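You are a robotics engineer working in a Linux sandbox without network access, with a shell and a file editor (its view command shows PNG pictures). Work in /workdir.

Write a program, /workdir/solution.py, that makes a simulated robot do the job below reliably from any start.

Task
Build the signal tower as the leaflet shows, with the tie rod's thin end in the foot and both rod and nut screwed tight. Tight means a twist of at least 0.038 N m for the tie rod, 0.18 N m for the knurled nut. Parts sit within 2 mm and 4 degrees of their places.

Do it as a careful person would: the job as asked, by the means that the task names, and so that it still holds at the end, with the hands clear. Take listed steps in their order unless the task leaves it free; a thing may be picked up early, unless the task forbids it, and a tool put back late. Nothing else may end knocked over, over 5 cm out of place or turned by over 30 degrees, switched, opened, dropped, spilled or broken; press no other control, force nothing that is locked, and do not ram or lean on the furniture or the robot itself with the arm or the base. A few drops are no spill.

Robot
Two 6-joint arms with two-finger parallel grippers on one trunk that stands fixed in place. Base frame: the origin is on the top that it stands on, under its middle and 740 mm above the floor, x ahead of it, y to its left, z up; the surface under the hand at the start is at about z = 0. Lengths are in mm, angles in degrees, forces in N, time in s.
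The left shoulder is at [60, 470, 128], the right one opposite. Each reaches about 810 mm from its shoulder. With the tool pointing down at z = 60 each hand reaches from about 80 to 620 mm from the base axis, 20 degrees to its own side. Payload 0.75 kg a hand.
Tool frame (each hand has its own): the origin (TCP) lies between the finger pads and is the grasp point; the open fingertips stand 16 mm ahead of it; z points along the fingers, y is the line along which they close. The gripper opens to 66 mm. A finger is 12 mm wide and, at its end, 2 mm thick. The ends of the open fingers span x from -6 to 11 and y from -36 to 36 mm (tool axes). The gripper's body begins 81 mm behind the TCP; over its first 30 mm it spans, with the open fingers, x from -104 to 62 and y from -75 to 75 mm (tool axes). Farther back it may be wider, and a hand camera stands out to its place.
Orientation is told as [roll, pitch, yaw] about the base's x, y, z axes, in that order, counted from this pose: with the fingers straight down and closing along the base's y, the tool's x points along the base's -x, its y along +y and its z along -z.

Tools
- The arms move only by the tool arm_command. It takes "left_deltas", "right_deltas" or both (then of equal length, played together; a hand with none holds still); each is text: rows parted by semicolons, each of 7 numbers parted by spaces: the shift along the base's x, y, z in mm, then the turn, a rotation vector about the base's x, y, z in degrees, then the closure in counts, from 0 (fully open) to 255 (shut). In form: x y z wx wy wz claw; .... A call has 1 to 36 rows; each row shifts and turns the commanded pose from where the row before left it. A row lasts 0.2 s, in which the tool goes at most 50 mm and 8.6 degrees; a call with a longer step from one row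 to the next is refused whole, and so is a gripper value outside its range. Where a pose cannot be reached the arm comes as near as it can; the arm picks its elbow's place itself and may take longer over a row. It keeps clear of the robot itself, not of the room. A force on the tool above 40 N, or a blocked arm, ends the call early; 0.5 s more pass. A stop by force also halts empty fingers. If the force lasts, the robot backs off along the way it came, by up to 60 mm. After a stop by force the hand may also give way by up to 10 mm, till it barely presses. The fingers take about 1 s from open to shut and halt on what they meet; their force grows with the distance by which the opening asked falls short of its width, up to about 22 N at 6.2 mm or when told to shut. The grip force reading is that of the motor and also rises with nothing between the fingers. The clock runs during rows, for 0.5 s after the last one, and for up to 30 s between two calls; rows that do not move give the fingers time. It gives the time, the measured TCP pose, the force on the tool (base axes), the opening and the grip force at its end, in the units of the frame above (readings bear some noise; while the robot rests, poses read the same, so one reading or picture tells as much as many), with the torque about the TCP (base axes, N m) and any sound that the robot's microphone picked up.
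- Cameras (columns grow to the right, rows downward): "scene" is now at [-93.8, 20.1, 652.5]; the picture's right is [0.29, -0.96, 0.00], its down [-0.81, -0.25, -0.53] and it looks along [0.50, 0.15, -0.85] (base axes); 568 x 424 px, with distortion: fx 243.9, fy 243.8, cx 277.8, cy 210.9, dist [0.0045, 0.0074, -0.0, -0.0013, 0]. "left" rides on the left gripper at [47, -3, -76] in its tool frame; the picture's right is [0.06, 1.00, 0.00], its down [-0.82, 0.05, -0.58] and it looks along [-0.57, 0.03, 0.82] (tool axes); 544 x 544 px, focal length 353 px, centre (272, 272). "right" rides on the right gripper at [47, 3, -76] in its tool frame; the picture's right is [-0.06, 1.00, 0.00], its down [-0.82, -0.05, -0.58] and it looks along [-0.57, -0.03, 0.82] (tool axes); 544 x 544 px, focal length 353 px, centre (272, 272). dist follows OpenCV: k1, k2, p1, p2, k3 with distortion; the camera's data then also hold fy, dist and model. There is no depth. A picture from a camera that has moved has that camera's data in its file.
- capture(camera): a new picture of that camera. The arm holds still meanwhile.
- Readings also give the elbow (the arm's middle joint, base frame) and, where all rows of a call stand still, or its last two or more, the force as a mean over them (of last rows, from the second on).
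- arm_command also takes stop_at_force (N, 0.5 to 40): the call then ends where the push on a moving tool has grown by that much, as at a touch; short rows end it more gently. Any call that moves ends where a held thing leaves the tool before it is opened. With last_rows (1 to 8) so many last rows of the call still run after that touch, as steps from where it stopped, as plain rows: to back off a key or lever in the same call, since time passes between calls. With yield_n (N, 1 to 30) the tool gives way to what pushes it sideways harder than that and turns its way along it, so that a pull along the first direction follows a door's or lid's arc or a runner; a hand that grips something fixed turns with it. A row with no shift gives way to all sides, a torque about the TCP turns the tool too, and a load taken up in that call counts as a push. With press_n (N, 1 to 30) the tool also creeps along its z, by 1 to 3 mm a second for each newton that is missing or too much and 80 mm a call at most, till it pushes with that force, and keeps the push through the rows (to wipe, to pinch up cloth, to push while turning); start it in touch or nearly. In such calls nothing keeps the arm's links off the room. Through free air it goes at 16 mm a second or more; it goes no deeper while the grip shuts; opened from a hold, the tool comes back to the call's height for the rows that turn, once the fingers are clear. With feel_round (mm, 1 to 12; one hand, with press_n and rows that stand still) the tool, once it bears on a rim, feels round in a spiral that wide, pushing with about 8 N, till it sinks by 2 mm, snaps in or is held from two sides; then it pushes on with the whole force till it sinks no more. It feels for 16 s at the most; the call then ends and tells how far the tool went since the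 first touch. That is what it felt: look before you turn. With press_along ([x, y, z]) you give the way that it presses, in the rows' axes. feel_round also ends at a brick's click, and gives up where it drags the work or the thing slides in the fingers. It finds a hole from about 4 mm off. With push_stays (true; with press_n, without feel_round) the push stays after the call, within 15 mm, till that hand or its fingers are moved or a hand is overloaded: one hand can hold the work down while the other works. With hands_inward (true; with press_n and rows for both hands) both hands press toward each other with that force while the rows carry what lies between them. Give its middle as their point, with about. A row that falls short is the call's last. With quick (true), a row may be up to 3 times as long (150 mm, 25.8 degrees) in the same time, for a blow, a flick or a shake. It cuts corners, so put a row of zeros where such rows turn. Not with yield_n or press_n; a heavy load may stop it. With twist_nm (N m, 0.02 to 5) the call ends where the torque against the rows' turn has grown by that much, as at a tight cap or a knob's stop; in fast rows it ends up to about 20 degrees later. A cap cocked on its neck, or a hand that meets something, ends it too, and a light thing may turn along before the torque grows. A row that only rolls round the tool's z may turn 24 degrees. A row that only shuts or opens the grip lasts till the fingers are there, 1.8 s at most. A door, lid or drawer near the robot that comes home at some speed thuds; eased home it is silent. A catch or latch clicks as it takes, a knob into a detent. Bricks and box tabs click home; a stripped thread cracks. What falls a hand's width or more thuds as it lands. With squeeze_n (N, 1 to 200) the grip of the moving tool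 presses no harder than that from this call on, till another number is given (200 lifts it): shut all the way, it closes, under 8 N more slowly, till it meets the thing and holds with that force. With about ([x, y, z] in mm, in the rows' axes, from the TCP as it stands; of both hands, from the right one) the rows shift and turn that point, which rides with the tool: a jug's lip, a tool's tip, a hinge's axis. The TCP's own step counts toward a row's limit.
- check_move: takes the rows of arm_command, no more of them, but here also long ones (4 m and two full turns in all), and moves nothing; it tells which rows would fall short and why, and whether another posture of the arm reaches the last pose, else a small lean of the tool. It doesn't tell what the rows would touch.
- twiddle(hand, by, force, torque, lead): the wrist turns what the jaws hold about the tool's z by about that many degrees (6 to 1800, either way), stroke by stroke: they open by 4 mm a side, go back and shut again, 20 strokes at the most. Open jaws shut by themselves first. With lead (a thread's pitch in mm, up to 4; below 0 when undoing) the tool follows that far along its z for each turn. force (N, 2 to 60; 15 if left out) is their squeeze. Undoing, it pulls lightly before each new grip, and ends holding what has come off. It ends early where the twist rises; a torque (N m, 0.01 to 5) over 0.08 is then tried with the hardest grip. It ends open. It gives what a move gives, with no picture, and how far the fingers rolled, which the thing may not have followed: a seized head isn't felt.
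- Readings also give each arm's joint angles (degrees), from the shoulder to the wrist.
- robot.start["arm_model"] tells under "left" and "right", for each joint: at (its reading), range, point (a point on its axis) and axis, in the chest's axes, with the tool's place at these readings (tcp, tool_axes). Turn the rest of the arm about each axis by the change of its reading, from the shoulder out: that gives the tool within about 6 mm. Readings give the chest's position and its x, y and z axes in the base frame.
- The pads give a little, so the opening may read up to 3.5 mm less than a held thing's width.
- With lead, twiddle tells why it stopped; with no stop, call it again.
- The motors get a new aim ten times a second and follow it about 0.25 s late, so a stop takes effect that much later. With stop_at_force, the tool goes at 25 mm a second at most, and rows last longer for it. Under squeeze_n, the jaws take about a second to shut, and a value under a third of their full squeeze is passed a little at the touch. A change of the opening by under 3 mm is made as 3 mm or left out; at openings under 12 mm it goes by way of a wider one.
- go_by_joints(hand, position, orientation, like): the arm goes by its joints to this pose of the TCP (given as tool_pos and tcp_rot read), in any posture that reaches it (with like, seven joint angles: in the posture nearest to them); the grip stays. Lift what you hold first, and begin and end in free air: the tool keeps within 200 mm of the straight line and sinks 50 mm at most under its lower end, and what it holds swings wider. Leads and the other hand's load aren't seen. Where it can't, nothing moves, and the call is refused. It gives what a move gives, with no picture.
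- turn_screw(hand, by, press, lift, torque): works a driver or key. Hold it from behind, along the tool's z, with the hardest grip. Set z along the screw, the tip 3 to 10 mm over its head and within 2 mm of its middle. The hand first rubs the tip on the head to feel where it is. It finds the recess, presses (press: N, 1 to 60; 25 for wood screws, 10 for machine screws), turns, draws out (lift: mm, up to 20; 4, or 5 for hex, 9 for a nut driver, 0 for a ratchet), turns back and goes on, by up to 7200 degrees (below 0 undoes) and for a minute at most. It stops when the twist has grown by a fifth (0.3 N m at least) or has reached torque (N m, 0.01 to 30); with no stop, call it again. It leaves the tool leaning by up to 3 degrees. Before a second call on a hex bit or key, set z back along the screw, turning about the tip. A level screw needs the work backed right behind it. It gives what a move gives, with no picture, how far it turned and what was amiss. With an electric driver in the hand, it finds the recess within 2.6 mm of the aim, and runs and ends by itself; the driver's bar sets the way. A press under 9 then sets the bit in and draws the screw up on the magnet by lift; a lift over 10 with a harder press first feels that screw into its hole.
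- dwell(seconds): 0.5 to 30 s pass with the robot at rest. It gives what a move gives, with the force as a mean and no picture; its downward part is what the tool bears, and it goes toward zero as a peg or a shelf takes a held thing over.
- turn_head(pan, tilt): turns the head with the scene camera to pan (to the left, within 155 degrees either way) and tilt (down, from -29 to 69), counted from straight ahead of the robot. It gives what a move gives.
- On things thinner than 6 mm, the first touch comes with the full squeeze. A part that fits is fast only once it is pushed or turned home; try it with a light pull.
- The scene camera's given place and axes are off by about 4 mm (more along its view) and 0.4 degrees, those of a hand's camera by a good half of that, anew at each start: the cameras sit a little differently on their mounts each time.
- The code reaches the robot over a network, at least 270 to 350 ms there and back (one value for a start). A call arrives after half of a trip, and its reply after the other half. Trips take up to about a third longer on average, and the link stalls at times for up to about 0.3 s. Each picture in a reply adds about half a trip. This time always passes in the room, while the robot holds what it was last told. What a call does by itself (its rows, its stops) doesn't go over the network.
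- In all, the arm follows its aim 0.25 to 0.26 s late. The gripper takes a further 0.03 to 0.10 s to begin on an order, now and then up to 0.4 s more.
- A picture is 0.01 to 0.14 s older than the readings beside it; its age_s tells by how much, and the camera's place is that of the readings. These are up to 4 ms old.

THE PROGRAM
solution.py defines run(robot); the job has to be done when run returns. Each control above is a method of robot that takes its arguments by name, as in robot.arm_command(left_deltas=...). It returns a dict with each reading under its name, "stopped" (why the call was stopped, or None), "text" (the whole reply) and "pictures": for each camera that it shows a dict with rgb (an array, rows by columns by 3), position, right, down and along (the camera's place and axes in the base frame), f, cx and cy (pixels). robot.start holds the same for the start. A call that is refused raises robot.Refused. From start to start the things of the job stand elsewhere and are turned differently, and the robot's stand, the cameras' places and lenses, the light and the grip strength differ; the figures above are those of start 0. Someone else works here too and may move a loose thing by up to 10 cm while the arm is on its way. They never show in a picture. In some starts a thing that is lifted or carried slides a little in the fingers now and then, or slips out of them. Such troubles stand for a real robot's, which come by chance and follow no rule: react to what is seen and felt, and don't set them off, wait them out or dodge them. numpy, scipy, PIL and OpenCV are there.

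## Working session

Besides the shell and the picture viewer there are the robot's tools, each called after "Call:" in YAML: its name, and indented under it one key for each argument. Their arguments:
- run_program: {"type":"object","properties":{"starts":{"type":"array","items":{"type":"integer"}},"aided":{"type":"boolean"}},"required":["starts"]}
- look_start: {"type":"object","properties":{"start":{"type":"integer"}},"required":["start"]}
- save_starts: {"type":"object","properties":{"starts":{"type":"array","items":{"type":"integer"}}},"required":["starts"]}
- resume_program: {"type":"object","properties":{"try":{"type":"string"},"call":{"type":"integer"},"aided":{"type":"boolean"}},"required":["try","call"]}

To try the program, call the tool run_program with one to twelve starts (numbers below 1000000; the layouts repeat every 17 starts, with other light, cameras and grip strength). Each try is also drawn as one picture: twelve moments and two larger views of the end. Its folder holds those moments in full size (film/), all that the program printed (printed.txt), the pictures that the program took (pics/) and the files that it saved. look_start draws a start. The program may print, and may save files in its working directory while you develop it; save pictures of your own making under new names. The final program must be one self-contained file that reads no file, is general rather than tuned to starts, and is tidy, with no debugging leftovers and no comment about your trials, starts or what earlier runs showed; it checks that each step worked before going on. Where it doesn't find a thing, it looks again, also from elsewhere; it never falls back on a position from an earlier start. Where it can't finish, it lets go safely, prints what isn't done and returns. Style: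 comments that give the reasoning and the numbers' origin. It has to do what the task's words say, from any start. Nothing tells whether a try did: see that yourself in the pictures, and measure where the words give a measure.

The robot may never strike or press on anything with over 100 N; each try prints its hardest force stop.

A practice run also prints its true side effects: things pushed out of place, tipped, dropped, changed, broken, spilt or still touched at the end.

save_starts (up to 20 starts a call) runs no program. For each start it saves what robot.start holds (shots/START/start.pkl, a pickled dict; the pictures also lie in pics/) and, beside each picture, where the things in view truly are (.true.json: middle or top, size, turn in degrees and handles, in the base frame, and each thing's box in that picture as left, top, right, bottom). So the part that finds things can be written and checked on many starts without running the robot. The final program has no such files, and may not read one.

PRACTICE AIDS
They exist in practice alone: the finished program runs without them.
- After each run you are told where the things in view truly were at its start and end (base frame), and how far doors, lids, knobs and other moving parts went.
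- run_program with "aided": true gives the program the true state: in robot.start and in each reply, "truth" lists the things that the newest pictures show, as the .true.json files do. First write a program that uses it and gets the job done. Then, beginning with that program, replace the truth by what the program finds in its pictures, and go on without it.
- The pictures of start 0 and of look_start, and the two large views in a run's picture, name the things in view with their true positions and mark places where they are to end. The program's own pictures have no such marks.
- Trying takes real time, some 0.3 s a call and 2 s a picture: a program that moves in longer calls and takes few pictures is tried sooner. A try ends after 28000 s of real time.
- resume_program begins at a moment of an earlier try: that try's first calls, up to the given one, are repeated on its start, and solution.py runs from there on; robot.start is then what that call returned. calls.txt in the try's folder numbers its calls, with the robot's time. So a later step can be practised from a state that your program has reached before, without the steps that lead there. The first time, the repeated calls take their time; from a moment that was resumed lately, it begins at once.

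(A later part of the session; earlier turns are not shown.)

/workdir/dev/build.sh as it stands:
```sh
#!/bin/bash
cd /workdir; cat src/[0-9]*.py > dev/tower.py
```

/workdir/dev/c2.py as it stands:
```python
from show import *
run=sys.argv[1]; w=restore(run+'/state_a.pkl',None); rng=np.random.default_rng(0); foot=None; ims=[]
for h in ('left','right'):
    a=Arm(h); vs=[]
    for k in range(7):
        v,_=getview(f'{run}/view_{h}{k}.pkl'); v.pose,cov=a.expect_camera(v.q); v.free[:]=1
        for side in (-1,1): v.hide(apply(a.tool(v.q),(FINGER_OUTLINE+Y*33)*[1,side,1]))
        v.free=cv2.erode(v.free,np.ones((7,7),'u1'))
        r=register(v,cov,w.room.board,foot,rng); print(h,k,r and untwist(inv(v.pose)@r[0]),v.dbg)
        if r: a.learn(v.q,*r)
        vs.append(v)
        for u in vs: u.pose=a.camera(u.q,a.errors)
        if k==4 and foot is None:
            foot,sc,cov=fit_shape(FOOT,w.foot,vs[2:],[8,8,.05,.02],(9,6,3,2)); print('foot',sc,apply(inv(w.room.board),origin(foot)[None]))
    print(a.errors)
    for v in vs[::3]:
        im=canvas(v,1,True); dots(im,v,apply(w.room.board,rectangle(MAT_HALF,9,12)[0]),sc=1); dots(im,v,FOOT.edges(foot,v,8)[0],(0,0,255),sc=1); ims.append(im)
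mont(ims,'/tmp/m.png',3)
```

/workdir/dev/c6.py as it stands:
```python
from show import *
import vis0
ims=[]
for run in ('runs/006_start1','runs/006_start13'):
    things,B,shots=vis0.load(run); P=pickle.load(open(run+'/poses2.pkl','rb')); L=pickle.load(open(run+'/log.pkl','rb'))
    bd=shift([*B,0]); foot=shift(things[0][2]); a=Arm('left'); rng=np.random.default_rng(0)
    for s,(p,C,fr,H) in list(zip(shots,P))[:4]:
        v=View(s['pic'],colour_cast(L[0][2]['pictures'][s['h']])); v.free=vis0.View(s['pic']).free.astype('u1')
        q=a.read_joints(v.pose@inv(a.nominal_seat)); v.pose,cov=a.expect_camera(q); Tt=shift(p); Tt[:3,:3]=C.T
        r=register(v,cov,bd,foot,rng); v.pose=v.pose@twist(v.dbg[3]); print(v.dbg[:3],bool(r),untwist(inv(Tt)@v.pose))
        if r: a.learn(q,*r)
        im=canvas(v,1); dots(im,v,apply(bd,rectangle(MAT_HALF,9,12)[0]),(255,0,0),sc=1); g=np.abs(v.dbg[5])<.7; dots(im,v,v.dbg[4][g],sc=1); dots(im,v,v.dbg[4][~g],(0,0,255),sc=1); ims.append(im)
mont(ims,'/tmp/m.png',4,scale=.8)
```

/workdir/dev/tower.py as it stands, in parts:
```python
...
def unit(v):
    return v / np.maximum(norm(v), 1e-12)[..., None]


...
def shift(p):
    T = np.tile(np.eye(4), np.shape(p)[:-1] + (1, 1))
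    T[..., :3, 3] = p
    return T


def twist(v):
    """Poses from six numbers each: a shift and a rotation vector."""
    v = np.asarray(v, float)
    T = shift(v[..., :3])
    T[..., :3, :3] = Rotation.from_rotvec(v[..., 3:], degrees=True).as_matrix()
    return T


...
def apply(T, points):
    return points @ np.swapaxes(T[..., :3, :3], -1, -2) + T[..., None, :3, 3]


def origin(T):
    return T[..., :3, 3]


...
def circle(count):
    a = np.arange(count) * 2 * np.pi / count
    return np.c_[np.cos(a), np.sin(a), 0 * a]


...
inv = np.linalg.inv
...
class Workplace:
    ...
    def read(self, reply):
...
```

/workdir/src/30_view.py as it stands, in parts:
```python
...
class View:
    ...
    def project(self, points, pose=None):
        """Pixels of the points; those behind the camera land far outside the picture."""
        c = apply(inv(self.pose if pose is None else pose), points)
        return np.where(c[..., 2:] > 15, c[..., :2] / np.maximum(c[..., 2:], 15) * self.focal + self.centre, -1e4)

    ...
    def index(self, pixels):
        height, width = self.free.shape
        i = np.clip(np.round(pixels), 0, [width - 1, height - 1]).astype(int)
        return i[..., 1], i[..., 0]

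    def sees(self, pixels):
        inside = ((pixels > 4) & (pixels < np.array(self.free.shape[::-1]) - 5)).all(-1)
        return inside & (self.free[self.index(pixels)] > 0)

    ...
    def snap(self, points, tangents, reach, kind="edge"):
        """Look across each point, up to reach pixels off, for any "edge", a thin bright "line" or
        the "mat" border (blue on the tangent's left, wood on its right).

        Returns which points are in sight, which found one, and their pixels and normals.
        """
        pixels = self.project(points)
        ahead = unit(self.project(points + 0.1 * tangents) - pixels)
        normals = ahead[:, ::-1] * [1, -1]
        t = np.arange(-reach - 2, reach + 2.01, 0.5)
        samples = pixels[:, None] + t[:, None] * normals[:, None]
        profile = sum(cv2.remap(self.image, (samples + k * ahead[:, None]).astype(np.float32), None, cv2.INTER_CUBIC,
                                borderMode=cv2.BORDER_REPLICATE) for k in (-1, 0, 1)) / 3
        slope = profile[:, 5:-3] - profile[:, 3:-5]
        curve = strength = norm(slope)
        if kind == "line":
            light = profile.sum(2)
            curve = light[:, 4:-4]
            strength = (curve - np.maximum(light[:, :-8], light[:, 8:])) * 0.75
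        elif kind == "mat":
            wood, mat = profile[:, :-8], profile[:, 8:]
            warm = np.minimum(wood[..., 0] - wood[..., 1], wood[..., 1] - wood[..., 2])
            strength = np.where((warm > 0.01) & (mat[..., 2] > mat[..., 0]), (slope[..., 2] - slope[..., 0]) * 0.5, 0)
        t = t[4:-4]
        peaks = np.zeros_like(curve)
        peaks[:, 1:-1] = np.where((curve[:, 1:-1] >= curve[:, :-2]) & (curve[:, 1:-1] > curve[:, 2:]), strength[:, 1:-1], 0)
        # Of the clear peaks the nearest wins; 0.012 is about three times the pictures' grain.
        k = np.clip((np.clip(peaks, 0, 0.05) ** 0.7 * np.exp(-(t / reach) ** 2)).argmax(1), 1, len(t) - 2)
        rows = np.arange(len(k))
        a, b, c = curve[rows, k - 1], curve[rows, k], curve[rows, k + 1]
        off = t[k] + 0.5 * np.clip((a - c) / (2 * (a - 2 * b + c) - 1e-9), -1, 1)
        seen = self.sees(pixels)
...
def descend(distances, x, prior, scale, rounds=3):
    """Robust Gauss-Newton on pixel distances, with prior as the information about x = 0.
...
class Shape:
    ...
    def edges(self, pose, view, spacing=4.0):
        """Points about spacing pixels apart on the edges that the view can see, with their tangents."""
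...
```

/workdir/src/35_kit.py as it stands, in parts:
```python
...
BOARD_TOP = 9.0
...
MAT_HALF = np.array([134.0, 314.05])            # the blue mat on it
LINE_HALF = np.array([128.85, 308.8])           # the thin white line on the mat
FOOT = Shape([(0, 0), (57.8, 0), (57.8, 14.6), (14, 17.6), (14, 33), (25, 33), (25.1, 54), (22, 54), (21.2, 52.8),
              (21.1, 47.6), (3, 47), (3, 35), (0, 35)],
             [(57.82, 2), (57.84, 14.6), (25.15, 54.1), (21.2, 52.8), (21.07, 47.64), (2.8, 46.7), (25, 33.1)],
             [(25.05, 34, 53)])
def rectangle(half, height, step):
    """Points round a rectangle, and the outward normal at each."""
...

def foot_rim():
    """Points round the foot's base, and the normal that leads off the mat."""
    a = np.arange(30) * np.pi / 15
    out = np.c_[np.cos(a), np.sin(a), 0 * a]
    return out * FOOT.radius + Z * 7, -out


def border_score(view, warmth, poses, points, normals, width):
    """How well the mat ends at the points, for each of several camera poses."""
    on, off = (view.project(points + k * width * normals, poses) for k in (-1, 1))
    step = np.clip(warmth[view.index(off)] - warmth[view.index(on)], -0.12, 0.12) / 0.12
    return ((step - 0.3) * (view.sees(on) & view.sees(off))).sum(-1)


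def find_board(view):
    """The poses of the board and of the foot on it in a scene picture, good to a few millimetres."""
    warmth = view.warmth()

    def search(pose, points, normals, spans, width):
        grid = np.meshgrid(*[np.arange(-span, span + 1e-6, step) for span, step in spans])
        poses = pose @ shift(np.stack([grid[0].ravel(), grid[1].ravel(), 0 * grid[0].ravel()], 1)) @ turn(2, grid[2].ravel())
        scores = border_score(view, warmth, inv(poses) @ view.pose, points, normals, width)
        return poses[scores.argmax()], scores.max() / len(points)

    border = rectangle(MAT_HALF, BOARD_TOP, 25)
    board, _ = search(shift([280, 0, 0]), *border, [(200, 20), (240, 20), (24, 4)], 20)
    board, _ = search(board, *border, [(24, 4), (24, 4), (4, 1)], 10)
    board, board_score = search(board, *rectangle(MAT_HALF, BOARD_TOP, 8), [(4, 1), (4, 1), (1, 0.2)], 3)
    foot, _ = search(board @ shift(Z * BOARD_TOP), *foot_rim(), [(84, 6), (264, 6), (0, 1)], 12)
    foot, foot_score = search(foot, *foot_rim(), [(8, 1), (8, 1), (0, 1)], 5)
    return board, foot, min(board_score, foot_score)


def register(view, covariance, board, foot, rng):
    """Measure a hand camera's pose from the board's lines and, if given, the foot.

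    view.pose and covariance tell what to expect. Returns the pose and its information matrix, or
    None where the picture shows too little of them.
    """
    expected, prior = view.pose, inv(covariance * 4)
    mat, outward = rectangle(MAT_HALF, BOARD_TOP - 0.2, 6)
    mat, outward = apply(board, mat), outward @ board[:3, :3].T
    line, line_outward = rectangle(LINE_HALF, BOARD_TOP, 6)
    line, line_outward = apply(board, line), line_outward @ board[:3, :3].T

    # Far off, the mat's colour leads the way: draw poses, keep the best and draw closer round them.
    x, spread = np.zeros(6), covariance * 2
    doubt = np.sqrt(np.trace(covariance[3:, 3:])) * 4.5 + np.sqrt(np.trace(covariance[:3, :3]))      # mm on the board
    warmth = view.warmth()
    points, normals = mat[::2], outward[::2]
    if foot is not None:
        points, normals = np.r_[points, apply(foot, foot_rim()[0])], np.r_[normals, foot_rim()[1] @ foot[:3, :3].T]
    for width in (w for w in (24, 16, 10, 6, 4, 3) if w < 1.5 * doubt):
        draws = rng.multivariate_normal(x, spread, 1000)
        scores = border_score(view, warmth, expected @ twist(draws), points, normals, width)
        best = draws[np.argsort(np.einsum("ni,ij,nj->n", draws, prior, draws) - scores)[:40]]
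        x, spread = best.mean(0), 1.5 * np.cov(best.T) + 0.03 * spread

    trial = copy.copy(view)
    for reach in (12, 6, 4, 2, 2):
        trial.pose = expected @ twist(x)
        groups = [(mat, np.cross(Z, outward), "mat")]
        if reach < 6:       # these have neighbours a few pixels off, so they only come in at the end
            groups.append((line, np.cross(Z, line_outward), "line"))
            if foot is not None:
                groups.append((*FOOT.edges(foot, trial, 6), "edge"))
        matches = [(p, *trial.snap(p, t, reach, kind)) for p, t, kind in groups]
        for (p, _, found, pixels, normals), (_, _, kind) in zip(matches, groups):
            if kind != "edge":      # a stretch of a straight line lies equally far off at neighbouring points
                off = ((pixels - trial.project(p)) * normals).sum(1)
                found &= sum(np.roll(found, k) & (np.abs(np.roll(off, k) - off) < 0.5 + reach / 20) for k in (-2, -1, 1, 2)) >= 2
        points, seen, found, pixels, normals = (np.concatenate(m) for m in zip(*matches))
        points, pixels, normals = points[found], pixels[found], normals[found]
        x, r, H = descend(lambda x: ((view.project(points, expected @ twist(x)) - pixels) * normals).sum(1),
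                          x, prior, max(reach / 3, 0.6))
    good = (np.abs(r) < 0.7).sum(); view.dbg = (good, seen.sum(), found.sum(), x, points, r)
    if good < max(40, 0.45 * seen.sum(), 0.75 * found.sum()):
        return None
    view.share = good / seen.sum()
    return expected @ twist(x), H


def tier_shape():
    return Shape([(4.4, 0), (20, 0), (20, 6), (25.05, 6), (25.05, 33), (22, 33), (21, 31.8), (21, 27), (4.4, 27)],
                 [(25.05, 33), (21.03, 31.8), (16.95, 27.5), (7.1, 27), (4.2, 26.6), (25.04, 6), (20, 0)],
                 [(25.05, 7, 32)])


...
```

View /tmp/m.png

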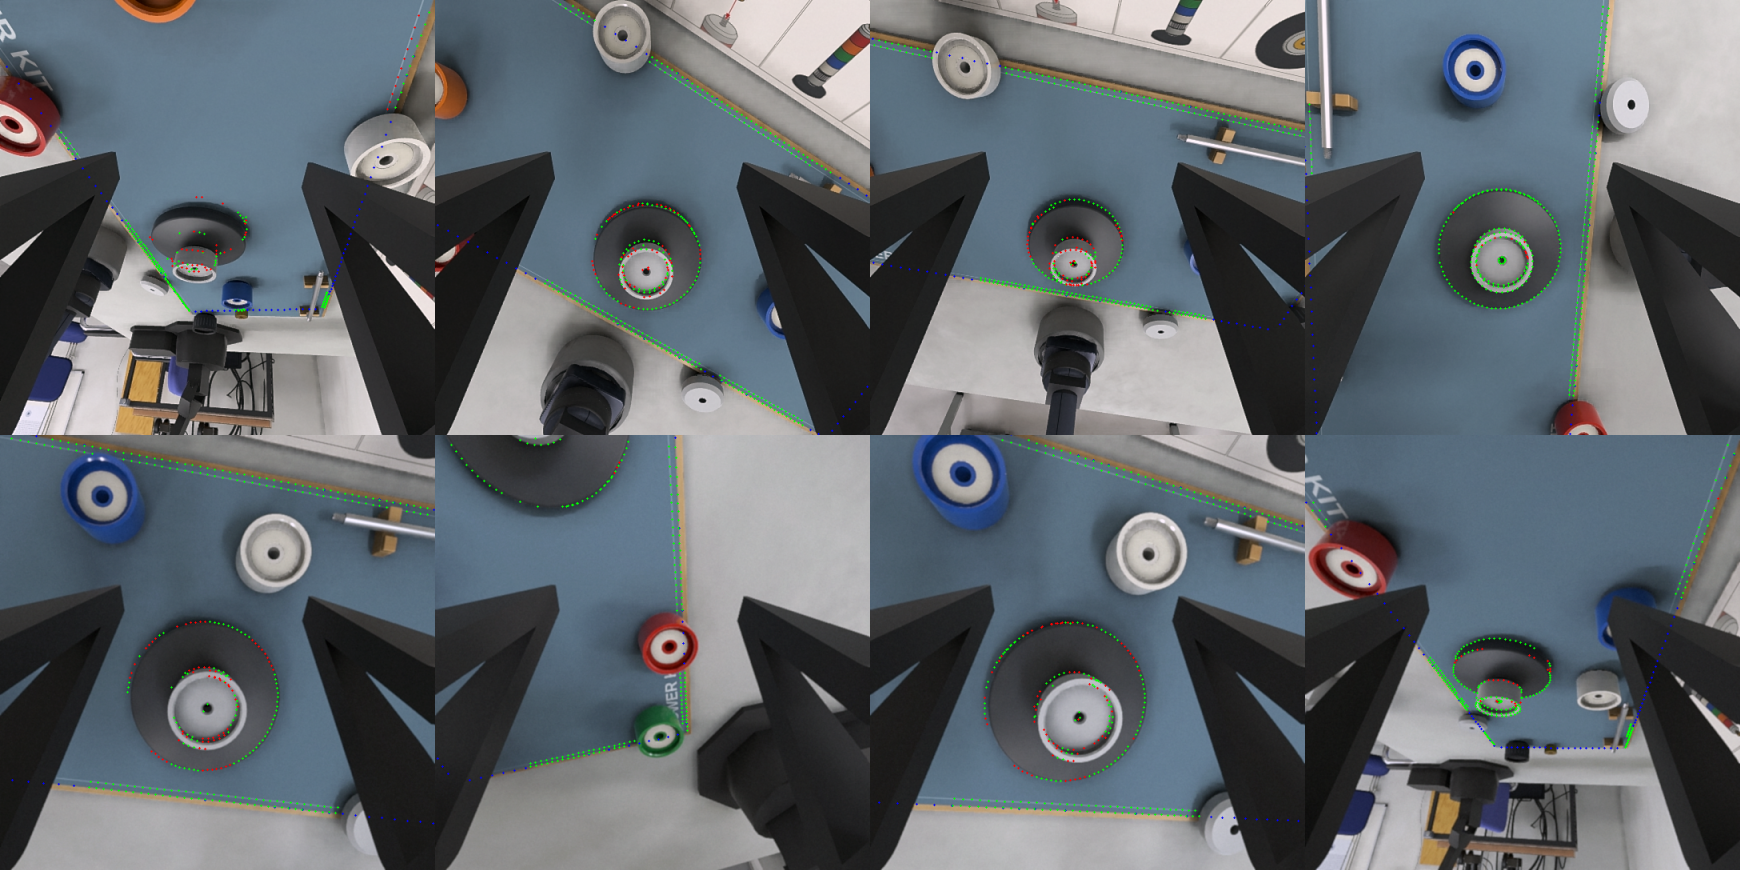

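```bash
cd /workdir; python3 - <<'E'
p='/workdir/src/30_view.py'; s=open(p).read()
s=s.replace('''        """Look across each point, up to reach pixels off, for any "edge", a thin bright "line" or
        the "mat" border (blue on the tangent's left, wood on its right).
''','''        """Look across each point, up to reach pixels off, for any "edge", a thin bright "line", or
        the blue mat on the tangent's left with "wood" or something "dark" on its right.
''')
a=s.index('        elif kind == "mat":'); b=s.index("        t = t[4:-4]")
s=s[:a]+'''        elif kind != "edge":
            beside, mat = profile[:, :-8], profile[:, 8:]
            if kind == "wood":
                right_kind = (beside[..., 0] > beside[..., 1]) & (beside[..., 1] > beside[..., 2] + 0.01)
            else:
                right_kind = beside[..., 2] < 0.9 * mat[..., 2]
            strength = np.where(right_kind & (mat[..., 2] > mat[..., 0] + 0.02), strength * 0.6, 0)
'''+s[b:]
open(p,'w').write(s)
p='/workdir/src/35_kit.py'; s=open(p).read()
a=s.index('def foot_rim():'); b=s.index("def border_score")
s=s[:a]+'''def foot_outline(foot, eye):
    """Points where the foot's base borders on the mat as seen from the eye, and normals that lead off the mat."""
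    out = circle(60)
    facing = out @ (eye - origin(foot)) > FOOT.radius
    return origin(foot) + out * FOOT.radius + Z * np.where(facing, 2, 14.6)[:, None], -out


'''+s[b:]
a=s.index("    foot, _ = search(board @"); b=s.index("def register")
s=s[:a]+'''    foot = board @ shift(Z * BOARD_TOP)
    for spans, width in (([(84, 6), (264, 6), (0, 1)], 12), ([(8, 1), (8, 1), (0, 1)], 5)):
        foot, foot_score = search(foot, *foot_outline(np.eye(4), origin(inv(foot) @ view.pose)), spans, width)
    return board, foot, min(board_score, foot_score)


'''+s[b:]
a=s.index("    expected, prior = view.pose"); 
b=s.index("def tier_shape")
s=s[:a]+'''    expected, prior = view.pose, inv(covariance * 4)
    eye = origin(expected)

    def steep(points, normals):
        """Those points of the board that are seen from 30 degrees above it or more."""
        points, normals = apply(board, points), normals @ board[:3, :3].T
        keep = unit(eye - points)[:, 2] > 0.5
        return points[keep], normals[keep]

    borders = {"wood": steep(*rectangle(MAT_HALF, BOARD_TOP - 0.2, 6))}
    if foot is not None:
        borders["dark"] = foot_outline(foot, eye)
    points, normals = (np.concatenate(part)[::2] for part in zip(*borders.values()))
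    borders["line"] = steep(*rectangle(LINE_HALF, BOARD_TOP, 6))
    if view.sees(view.project(points)).sum() < 10:
        return None

    # Far off, the mat's colour leads the way: draw poses, keep the best and draw closer round them.
    x, spread = np.zeros(6), covariance * 2
    doubt = np.sqrt(np.trace(covariance[3:, 3:])) * 4.5 + np.sqrt(np.trace(covariance[:3, :3]))      # mm on the board
    warmth = view.warmth()
    for width in (w for w in (24, 16, 10, 6, 4, 3) if w < 1.5 * doubt):
        draws = rng.multivariate_normal(x, spread, 1000)
        scores = border_score(view, warmth, expected @ twist(draws), points, normals, width)
        best = draws[np.argsort(np.einsum("ni,ij,nj->n", draws, prior, draws) - scores)[:40]]
        x, spread = best.mean(0), 1.5 * np.cov(best.T) + 0.03 * spread

    # The white line and the foot's rings have neighbours a few pixels off, so they come in last.
    trial = copy.copy(view)
    for reach in (14, 8, 5, 3, 2, 2):
        trial.pose = expected @ twist(x)
        matches = []
        for kind, (points, outward) in borders.items():
            if len(points) and kind != ("line" if reach > 3 else "dark"):
                seen, found, pixels, normals = trial.snap(points, np.cross(Z, outward), reach, kind)
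                # A true stretch of edge lies about equally far off at neighbouring points.
                off = ((pixels - trial.project(points)) * normals).sum(1)
                alike = sum(np.roll(found, k) & (np.abs(np.roll(off, k) - off) < 0.5 + reach / 10) for k in (-2, -1, 1, 2))
                matches.append((points, seen, found & (alike >= 2), pixels, normals))
        if foot is not None and reach <= 3:
            points, tangents = FOOT.edges(foot, trial, 6)
            matches.append((points, *trial.snap(points, tangents, reach)))
        points, seen, found, pixels, normals = (np.concatenate(m) for m in zip(*matches))
        points, pixels, normals = points[found], pixels[found], normals[found]
        x, r, H = descend(lambda x: ((view.project(points, expected @ twist(x)) - pixels) * normals).sum(1),
                          x, prior, max(reach / 2.5, 0.7))
    good = (np.abs(r) < 0.7).sum(); view.dbg = (good, seen.sum(), found.sum(), x, points, r)
    if good < max(40, 0.45 * seen.sum(), 0.8 * found.sum()):
        return None
    return expected @ twist(x), H


'''+s[b:]
open(p,'w').write(s)
E
dev/build.sh; python3 dev/c6.py;  python3 dev/c1.py | grep None | cut -c1-100;python3 dev/c2.py runs/009_start0 | cut -c1-110 | grep -v "^ *\["
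```

```text
(np.int64(173), np.int64(246), np.int64(192)) True [ 0.19  0.42  0.41  0.07 -0.05  0.  ]
(np.int64(376), np.int64(425), np.int64(392)) True [ 0.05 -0.24  0.13 -0.04 -0.01 -0.01]
(np.int64(361), np.int64(430), np.int64(388)) True [ 0.2  -0.22  0.02 -0.04 -0.04 -0.02]
(np.int64(344), np.int64(380), np.int64(354)) True [-0.11 -0.37 -0.04 -0.1   0.01  0.03]
(np.int64(398), np.int64(427), np.int64(411)) True [-0.15 -0.12  0.06 -0.03  0.03  0.  ]
(np.int64(143), np.int64(225), np.int64(166)) True [ 1.3  -4.39 -1.94 -0.56 -0.32 -0.1 ]
(np.int64(389), np.int64(426), np.int64(413)) True [-0.2  -0.09  0.09 -0.03  0.06  0.01]
(np.int64(177), np.int64(239), np.int64(201)) True [ 0.67 -0.09  0.03  0.01 -0.11 -0.08]
left 0.39 pred [-14.9   -6.57   3.36   0.96  -1.69 -10.16] sd [0.52 0.1 ] reg None 0.03
right 0.91 pred [ 2.86  5.55 -3.34 -0.15  0.17  0.02] sd [17.98  3.61] reg None 0.24
right 0.88 pred [-1.57 -1.99  0.53 -0.16  0.15 -0.09] sd [3.82 0.5 ] reg None 0.16
right 0.66 pred [-0.9   0.7  -0.14  0.12  0.19 -0.02] sd [1.92 0.21] reg None 0.07
right 0.27 pred [12.39 -3.25  7.24 -0.57 -1.99 -1.13] sd [0.74 0.15] reg None 0.05
left 0 [ -0.56 -14.23   6.64  -1.86  -0.78  -2.35] (np.int64(119), np.int64(174), np.int64(119), array([ -0.56
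       -0.14, -0.12, -0.07, -0.24, -0.04, -0.09,  0.05, -0.04, -0.1 , -0.31,  0.11,  0.09,  0.02, -0.21, -0.27
        0.02,  0.3 ,  0.12, -0.07, -0.2 , -0.18, -0.15,  0.01,  0.03, -0.01,  0.1 ,  0.11, -0.  , -0.06, -0.06
       -0.03, -0.03, -0.13, -0.08, -0.05,  0.08,  0.22,  0.12,  0.21,  0.18,  0.17,  0.05, -0.02,  0.08,  0.02
       -0.06,  0.02,  0.02,  0.1 ,  0.14,  0.  ,  0.05, -0.04,  0.02,  0.05,  0.01]))
left 1 [-0.62 -3.51 -0.57  0.   -0.25 -0.  ] (np.int64(109), np.int64(132), np.int64(109), array([-0.62, -3.51
        0.02, -0.03, -0.07,  0.03,  0.02, -0.01,  0.1 ,  0.06,  0.16,  0.06,  0.19, -0.  , -0.15, -0.07, -0.04
        0.06, -0.12, -0.15, -0.25, -0.22, -0.22, -0.28, -0.13, -0.01, -0.05, -0.16, -0.17, -0.11,  0.17, -0.  
       -0.06,  0.26,  0.15, -0.04,  0.09,  0.01,  0.17,  0.12,  0.05,  0.16,  0.18,  0.27,  0.08,  0.16, -0.21
       -0.17]))
left 2 [ 0.11  0.35  0.93 -0.03  0.47  0.05] (np.int64(200), np.int64(233), np.int64(200), array([ 0.11,  0.35
        0.38,  0.35,  0.29,  0.34,  0.34,  0.31,  0.25,  0.33,  0.36,  0.38,  0.37,  0.21,  0.4 ,  0.44,  0.36
        0.3 , -0.08,  0.22,  0.2 ,  0.27,  0.32,  0.17,  0.13, -0.18, -0.03, -0.01, -0.1 ,  0.02, -0.1 ,  0.17
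        0.04,  0.01, -0.2 , -0.16,  0.04, -0.05,  0.17,  0.08, -0.1 , -0.15, -0.03, -0.03,  0.11,  0.14,  0.12
       -0.42, -0.35, -0.39, -0.39, -0.37, -0.37, -0.45, -0.4 , -0.33, -0.33, -0.36, -0.45, -0.36, -0.47, -0.46
       -0.43, -0.39, -0.39, -0.43, -0.39, -0.37, -0.37, -0.46, -0.42, -0.52, -0.43, -0.52, -0.46, -0.51, -0.38
       -0.02,  0.03, -0.12,  0.  ,  0.09, -0.08, -0.1 ,  0.01, -0.12,  0.02, -0.07,  0.09, -0.04, -0.08, -0.08
        0.13,  0.1 ,  0.1 , -0.34, -0.34, -0.37, -0.26, -0.34, -0.06, -0.13, -0.23]))
left 3 [ 1.3   0.06  0.54  0.04  0.11 -0.06] (np.int64(139), np.int64(157), np.int64(139), array([ 1.3 ,  0.06
        0.2 ,  0.27,  0.25, -0.2 ,  0.14,  0.36,  0.19,  0.24,  0.09,  0.19,  0.35,  0.15,  0.17,  0.18,  0.32
        0.14,  0.3 , -0.1 , -0.01, -0.04,  0.09, -0.07, -0.2 , -0.09,  0.04,  0.08,  0.27,  0.06,  0.03, -0.14
       -0.02, -0.13, -0.04, -0.11, -0.14,  0.16, -0.05,  0.02, -0.02, -0.05,  0.02, -0.02, -0.08, -0.05, -0.06
       -0.04, -0.17, -0.18,  0.04, -0.19, -0.14, -0.14, -0.02, -0.05, -0.17, -0.12, -0.05, -0.24, -0.17, -0.06
       -0.04, -0.  ,  0.07, -0.14]))
left 4 [-0.55 -0.3  -0.92 -0.08  0.18  0.04] (np.int64(157), np.int64(178), np.int64(157), array([-0.55, -0.3 
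        0.25, -0.  ,  0.1 ,  0.1 , -0.11, -0.12, -0.06, -0.07,  0.04, -0.07,  0.03,  0.03,  0.14,  0.1 ,  0.06
        0.14, -0.09,  0.05,  0.07, -0.02, -0.  , -0.03, -0.07,  0.  ,  0.05,  0.01,  0.09, -0.17,  0.08,  0.08
        0.18,  0.26,  0.23,  0.01,  0.05,  0.03,  0.02,  0.04, -0.  , -0.07, -0.01,  0.01,  0.06,  0.04,  0.03
       -0.  ,  0.04, -0.  , -0.03,  0.03, -0.09, -0.04,  0.07, -0.02, -0.02, -0.05,  0.02, -0.  , -0.01,  0.04
       -0.01, -0.08, -0.06,  0.01, -0.14, -0.12, -0.17, -0.07, -0.07, -0.09, -0.14, -0.12, -0.21, -0.1 , -0.21
foot 0.8445040214477212 [[-44.88  -0.12   9.  ]]
left 5 [-0.79 -0.27 -0.2   0.07 -0.05 -0.  ] (np.int64(338), np.int64(431), np.int64(401), array([-0.79, -0.27
       ...,
        0.07,  0.27, -0.01,  0.06,  0.  ,  0.04,  0.03, -0.11, -0.02,  0.17,  0.25, -0.06, -0.04,  0.03,  0.02
        0.01, -0.06,  0.08, -0.06, -0.09, -0.04,  0.07, -0.02, -0.06, -0.06, -0.01, -0.02,  0.01, -0.02,  0.02
       -0.02, -0.08, -0.02, -0.07, -1.42, -1.45, -1.48, -1.46, -1.49, -1.49, -1.52, -1.57, -1.57, -1.57, -1.62
        0.1 ,  0.16,  0.  ,  0.01,  0.08,  0.17,  0.04, -0.04,  0.04,  0.05,  0.  ,  0.  , -0.  , -0.04,  0.03
       -0.93, -1.01, -1.36, -0.94, -1.32, -1.37, -0.69, -0.19, -1.69, -1.74,  0.28, -1.  , -1.3 , -1.09, -0.99
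       -0.25, -0.15, -0.16, -0.25, -0.46, -0.43, -0.41, -0.38,  0.01, -0.48, -0.5 , -0.34, -0.41,  0.01, -0.09
        0.18,  0.02, -0.15,  0.07,  0.4 ,  0.59,  0.43,  0.72,  0.83,  1.15,  1.45,  0.95,  1.14,  0.71,  1.59
        0.08,  0.13, -0.01,  0.07,  0.01, -0.1 ,  0.01, -0.28, -0.19, -0.16, -0.04, -0.19, -0.11, -0.15, -0.25
       -0.09, -0.05,  0.01, -0.06, -0.07, -0.1 , -0.04,  0.07, -0.07, -0.03, -0.17, -0.09,  0.04, -0.  ,  0.03
       -0.12, -0.06, -0.05, -0.13, -0.14, -0.12, -0.19, -0.4 , -0.16, -0.15, -0.39, -0.22, -0.32, -0.5 ,  0.58
        0.11,  0.08, -0.02,  0.07,  0.22, -0.07,  0.04,  0.01, -0.  , -0.09, -0.04, -0.04, -0.01, -0.21,  0.1 
        0.99,  0.46,  0.81,  0.1 ,  1.27, -0.29, -0.02, -0.29, -0.24, -0.09, -0.11, -0.11, -0.07, -0.04,  0.09
        0.19, -0.52, -0.33, -0.01,  1.19, -0.55,  0.41,  0.02,  0.21,  0.3 ,  0.2 ,  0.23,  0.26,  0.03,  0.38
        0.27, -0.1 , -0.01, -0.11, -0.14, -0.01, -0.3 , -0.31, -0.29, -0.31, -0.26, -0.36, -0.33, -0.15, -0.07
left 6 [-0.21  0.05 -0.44 -0.05 -0.06 -0.09] (np.int64(296), np.int64(389), np.int64(351), array([-0.21,  0.05
       ...,
        0.66,  0.93,  0.99,  1.13,  0.98,  1.19,  1.01,  1.3 ,  1.16, -0.52, -0.52, -0.69, -0.35,  1.29,  1.3 
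        0.66,  0.39,  0.31,  0.83,  0.91,  0.71, -0.6 , -0.54, -0.39, -0.56, -0.55, -0.42, -0.46, -0.34, -0.34
       -0.31, -0.15, -0.26, -0.27, -0.3 , -0.23, -0.27, -0.29, -0.2 , -0.19, -0.26, -0.26, -0.22, -0.19, -0.25
        0.06,  0.  ,  0.01,  0.07,  0.  ,  0.04,  0.08,  0.05,  0.11,  0.2 ,  0.22,  0.18,  0.2 ,  0.01,  0.14
        0.72,  1.02,  0.63,  0.2 ,  0.28,  0.12,  0.11,  0.23,  0.2 ,  0.19,  0.01, -0.02,  0.43,  0.28,  0.21
        0.  ,  0.15, -0.54, -0.28,  0.2 ,  0.61, -0.91, -0.22, -0.1 ,  0.09, -0.08, -0.26, -0.07, -0.31, -0.21
        0.46,  1.17, -1.44, -1.16, -1.44, -0.94, -0.97, -0.56, -1.1 , -0.96, -0.97, -1.29, -1.14, -0.95, -0.63
       -0.03, -0.19, -0.14, -0.32, -0.27, -0.31, -0.31, -0.08, -0.17, -0.06, -0.19, -0.04,  0.03,  0.14,  0.17
        0.27,  0.04,  0.06,  0.17,  0.14,  0.03,  0.02, -0.03,  0.01,  0.07, -0.22, -0.04, -0.17, -0.25,  1.09
        0.02,  0.01,  0.02,  0.01,  0.02, -0.06, -0.15,  0.13,  0.44, -0.09, -0.43,  0.21, -0.21, -0.31, -0.36
        0.09,  0.06,  0.03,  0.18,  0.09,  0.11, -0.12, -0.02, -0.03, -0.05,  0.05, -0.18,  0.74,  0.29, -0.05
        0.58,  0.34, -0.16, -0.13,  0.45,  0.  , -0.34, -0.25, -0.38, -0.32, -0.27,  0.13,  0.05,  0.07, -0.05
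right 0 [-5.43  0.46 -5.2   4.57  2.03  1.97] (np.int64(161), np.int64(161), np.int64(161), array([-5.43,  0.4
        0.03, -0.17, -0.09,  0.16,  0.01,  0.08,  0.19, -0.04, -0.04,  0.3 ,  0.01, -0.09, -0.08, -0.03, -0.07
       -0.12, -0.1 , -0.15, -0.05, -0.11, -0.16, -0.15, -0.11, -0.12, -0.12, -0.17, -0.12, -0.02,  0.19, -0.1 
        0.03, -0.01, -0.03, -0.01, -0.04, -0.03, -0.  , -0.02, -0.04, -0.03, -0.08, -0.  , -0.02, -0.04, -0.07
       -0.04, -0.04, -0.17, -0.17, -0.17, -0.14, -0.12, -0.  , -0.01,  0.2 , -0.06,  0.1 ,  0.12,  0.09,  0.11
        0.04,  0.06,  0.07,  0.06,  0.09,  0.09,  0.07,  0.05,  0.01,  0.02,  0.04,  0.05,  0.06,  0.04,  0.1 
right 1 [ 1.    0.8  -0.76 -0.19  0.06  0.02] (np.int64(89), np.int64(89), np.int64(89), array([ 1.  ,  0.8 , 
       -0.11,  0.09,  0.02,  0.04,  0.03,  0.02,  0.02, -0.14, -0.12, -0.14,  0.01,  0.03,  0.01, -0.07, -0.13
       -0.09, -0.11, -0.12, -0.11, -0.1 ,  0.15,  0.05, -0.02,  0.11,  0.14,  0.06, -0.07,  0.11,  0.1 , -0.03
        0.04, -0.01,  0.05, -0.09,  0.06, -0.09,  0.01,  0.  ]))
right 2 [-2.15 -2.44 -1.04 -0.67  0.35  0.03] (np.int64(329), np.int64(368), np.int64(355), array([-2.15, -2.4
       ...,
       -0.03, -0.01, -0.1 , -0.06, -0.15, -0.08, -0.11, -0.08, -0.09, -0.06,  0.01, -0.1 , -0.03, -0.07, -0.07
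        0.02, -0.11, -0.01, -0.11, -0.04, -0.05, -0.14, -0.05, -0.1 , -0.14, -0.06, -0.06, -0.12, -0.12, -0.05
       -0.06, -0.12, -0.07,  0.06, -0.01, -0.03, -0.01, -0.11,  0.02,  0.  ,  0.36,  0.03,  0.02,  0.03,  0.04
        0.07,  0.03,  0.05,  0.03,  0.03, -0.02,  0.05, -0.  ,  0.05,  0.01,  0.05,  0.03,  0.18,  0.2 ,  0.17
        0.04, -0.  ,  0.04, -0.02,  0.01,  0.02,  0.03,  0.06,  0.03, -0.02,  0.01, -0.01,  0.02, -0.  , -0.01
       -0.01, -0.1 ,  0.2 , -0.12, -0.  , -0.07, -0.09,  0.01, -0.01,  0.07,  0.12,  0.09,  0.06,  0.06,  0.05
       -0.03,  0.08,  0.1 ,  0.15,  0.03,  0.06,  0.07,  0.09,  0.07,  0.13,  0.16, -0.06,  0.11,  0.09, -0.04
       -0.01, -0.02, -0.05,  0.03, -0.43,  0.45,  0.42,  0.16,  0.17,  0.14,  0.02, -0.05, -0.06,  0.21, -0.07
       -0.68, -0.79, -0.77, -0.79, -0.95, -1.19, -1.17, -1.21, -1.02, -1.26, -1.05, -1.31, -1.38, -1.51, -1.59
       -0.03, -0.04, -0.01, -0.08,  0.01, -0.04,  0.05,  0.04,  0.21,  0.13,  0.07,  0.54, -0.14, -0.02,  0.04
        0.05, -0.01, -0.13,  0.07, -0.08, -0.07,  0.11,  0.48,  0.53,  0.41,  0.25, -0.07,  0.08,  0.14,  0.  
        0.12, -0.13,  1.59,  0.28,  1.51,  0.03,  0.01, -0.02,  0.1 ,  0.24,  0.34,  0.32,  0.49,  0.55,  0.53
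        0.11,  0.33, -0.14,  0.01]))
right 3 [-0.41  0.07  0.48  0.12 -0.08  0.18] (np.int64(263), np.int64(292), np.int64(269), array([-0.41,  0.0
        0.04, -0.03, -0.08,  0.07,  0.05, -0.04,  0.06, -0.04,  0.32,  0.04,  0.03,  0.04,  0.26, -0.01,  0.16
        0.1 ,  0.09,  0.09,  0.07,  0.07, -0.06,  0.  , -0.01,  0.08, -0.  , -0.02,  0.26,  0.07,  0.23,  0.18
       -0.16, -0.13, -0.09, -0.09, -0.1 , -0.1 , -0.1 , -0.09, -0.07, -0.01, -0.1 , -0.56, -0.18,  0.24,  0.17
        0.02, -0.06, -0.05, -0.12, -0.05,  0.03,  0.11,  0.25,  0.05,  0.03, -0.04, -0.04, -0.02, -0.08, -0.05
       -0.  ,  0.03, -0.02, -0.03, -0.04,  0.01, -0.07, -0.04, -0.02, -0.01, -0.07, -0.07, -0.12, -0.05, -0.14
        0.03,  0.03,  0.01,  0.05, -0.02,  0.02, -0.  , -0.22, -0.16, -0.03, -0.16, -0.1 , -0.18, -0.02, -0.07
       -0.51, -0.33, -0.37, -0.17, -0.38, -0.29, -0.05, -0.11, -0.1 ,  0.02,  0.02,  0.36, -0.7 ,  0.96, -1.66
        0.12,  0.09, -0.28,  0.04, -0.01, -0.  , -0.06, -0.01,  0.03,  0.05, -0.03, -0.22,  0.44, -0.13,  0.35
       -1.01,  0.72, -0.37, -0.03, -0.  ,  0.11,  0.15,  0.1 ,  0.22,  0.02,  0.15,  0.19,  0.3 ,  0.55,  0.49
right 4 [-0.27  0.81 -0.1   0.06 -0.07 -0.04] (np.int64(372), np.int64(437), np.int64(397), array([-0.27,  0.8
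       ...,
        0.16, -0.08,  0.  ,  0.08,  0.35,  0.13,  0.34,  0.16,  0.39,  0.01,  0.06,  0.09,  0.05,  0.09,  0.18
        0.33,  0.3 ,  0.19,  0.26,  0.06,  0.21,  0.3 ,  0.11, -0.07, -0.02, -0.04, -0.02, -0.02, -0.01, -0.02
       -0.04, -0.02, -0.01, -0.01, -0.01, -0.02, -0.02, -0.01, -0.02, -0.02, -0.06, -0.03, -0.  , -0.04,  0.08
       -0.05, -0.04, -0.01, -0.03, -0.03, -0.05,  0.03,  0.02, -0.01, -0.  ,  0.04,  0.04,  0.02,  0.02,  0.06
       -0.76, -0.9 , -1.01, -0.84, -0.86, -0.65, -0.72, -0.61, -0.89, -0.65, -0.4 , -0.21, -0.25, -0.11,  0.18
       -0.42, -0.34, -0.34, -0.14, -0.27, -0.26, -0.11, -0.05, -0.26, -0.09, -0.22, -0.06, -0.15, -0.01, -0.15
       -0.12, -0.28, -0.16, -0.03, -0.27, -0.23, -0.03, -0.11, -0.2 , -0.06, -0.02, -0.04, -0.02,  0.05,  0.03
        0.05,  0.41,  0.14,  0.48,  0.43,  0.6 ,  0.54,  0.37,  0.08,  0.37,  0.4 ,  0.22,  0.01,  0.09, -0.12
       -0.51, -0.37, -0.41, -0.5 , -0.48, -0.41, -0.58, -0.36, -0.42,  0.15,  0.22,  0.19,  0.14,  0.14,  0.19
       -0.01, -0.17, -0.08,  0.01, -0.08, -0.12, -0.12,  1.74, -0.49, -0.23, -0.29, -0.36, -0.2 , -0.28, -0.31
        0.12,  0.07,  0.16,  0.12,  0.16,  0.05,  0.13,  0.02, -0.05,  0.1 , -0.03, -0.04,  0.02,  0.06, -0.14
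        0.91,  0.04,  0.91,  0.76,  0.21,  1.09,  1.  ,  0.42,  0.05, -0.09, -0.08,  0.25,  0.2 ,  0.03,  0.38
       -0.11, -0.17, -0.62,  1.67,  1.24,  0.03,  0.35, -0.89, -0.25,  0.29,  1.34, -0.48,  0.05,  0.38,  0.42
       -0.09, -0.14, -0.12, -0.19, -0.31, -0.27, -0.35, -0.27, -0.21, -0.23, -0.15, -0.12, -0.05,  0.2 ,  0.12
right 5 [ 0.3   0.62 -0.38  0.06 -0.08  0.02] (np.int64(292), np.int64(338), np.int64(322), array([ 0.3 ,  0.6
        0.12,  0.47,  0.58,  0.56,  0.16,  0.03, -0.02, -0.03, -0.03, -0.07, -0.03, -0.04, -0.03, -0.04, -0.02
        0.04,  0.02,  0.06,  0.05,  0.01,  0.03, -0.01,  0.07,  0.14,  0.15,  0.2 ,  0.25, -0.36, -0.6 , -0.37
       -0.03, -0.18,  0.03,  0.02,  0.04,  0.03,  0.03, -0.02,  0.26,  0.09,  0.19,  0.1 ,  0.15,  0.09,  0.05
        0.04, -0.19,  0.17,  0.  ,  0.2 , -0.38, -0.07, -0.44, -0.13, -0.37, -0.49, -0.35, -0.39, -0.24, -0.42
       -0.43, -0.73, -0.64, -1.1 , -1.09, -1.19, -1.11,  0.38,  0.65,  0.36,  0.5 ,  0.57,  0.55,  0.68,  0.5 
        0.06, -0.01,  0.02,  0.18,  0.07,  0.06,  0.02,  0.04,  0.05,  0.05,  0.14, -0.03, -0.1 , -0.13,  0.03
        0.09,  0.02, -0.07,  0.1 ,  0.39,  1.25, -0.32, -0.05, -0.47, -0.18, -0.07, -0.41, -0.43, -0.17,  0.65
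       -0.23, -0.04, -0.05, -0.06, -0.05, -0.01, -0.24, -0.05, -0.16, -0.08, -0.07, -0.05, -0.04, -0.12, -0.07
       -0.17,  1.73,  0.  ,  1.43, -0.06,  0.08, -0.03, -0.34, -0.34, -0.31, -0.33, -0.15,  0.17, -0.21, -0.26
        0.15,  1.31,  1.  ,  0.75,  0.35, -0.36, -0.83, -0.7 , -1.19,  0.74, -1.04,  0.29,  0.92,  1.07, -0.95
        0.51,  0.37,  0.31,  0.39,  0.33,  0.72,  0.13,  0.02,  0.3 ,  0.09,  0.28,  0.11,  0.12,  0.15,  0.24
right 6 [-0.31 -0.38 -0.4  -0.13  0.03 -0.04] (np.int64(325), np.int64(439), np.int64(362), array([-0.31, -0.3
       ...,
       -0.35,  0.02, -0.15,  0.01, -0.31, -0.02, -0.  , -0.18, -0.16,  0.05, -0.09, -0.15, -0.  , -0.  ,  0.05
        0.01,  0.07, -0.01, -0.1 , -0.05, -0.1 , -0.09, -0.11, -0.02, -0.01, -0.02,  0.05,  0.08,  0.09, -0.03
       -0.01, -0.01, -0.03, -0.02, -0.04,  0.01, -0.03, -0.03,  0.02,  0.01, -0.  , -0.02, -0.04, -0.02, -0.04
        0.31,  0.57,  0.12,  0.1 ,  0.1 ,  0.15,  0.1 ,  0.02,  0.07,  0.04,  0.03, -0.  , -0.01,  0.  ,  0.09
        0.05,  0.07,  0.11,  0.15,  0.98,  0.59,  0.24, -0.61, -0.78, -1.08, -1.06, -0.9 , -1.62, -0.23,  0.16
       -0.14, -0.55, -0.54, -0.35, -0.36,  0.16,  0.28,  0.85, -0.26, -0.34, -0.33, -0.29, -0.13, -0.09, -0.07
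       -0.16, -0.29, -0.12, -0.2 , -0.14, -0.23, -0.2 , -0.11, -0.26, -0.16, -0.16,  0.  ,  0.06,  0.1 ,  0.15
       -1.29, -1.36, -1.49, -1.57, -1.58, -1.72,  1.73,  1.18,  1.4 ,  1.02,  0.75,  0.34,  0.47,  0.07,  0.13
       -0.72, -0.39, -0.43, -0.34, -0.47, -0.49, -0.28, -0.3 ,  0.29,  0.11,  0.21,  0.28,  0.3 ,  0.23,  0.16
       -0.21, -0.19, -0.11, -0.21, -0.25, -0.24, -0.17, -0.11,  0.55,  0.24,  0.23,  0.12,  0.13,  0.14,  0.16
        1.05,  0.73,  0.56,  0.44,  0.21,  0.13,  0.14, -0.07,  0.4 ,  0.78,  0.95,  0.07,  0.22,  0.72,  0.28
       -0.26,  1.69,  1.57,  0.4 ,  0.47,  0.83,  1.56, -0.05, -0.49,  0.32,  0.17,  0.36,  0.61,  0.6 ,  0.72
       -0.14, -0.22, -0.09, -0.09,  0.06,  0.02,  0.23,  0.38,  0.54,  0.04,  0.36]))
```

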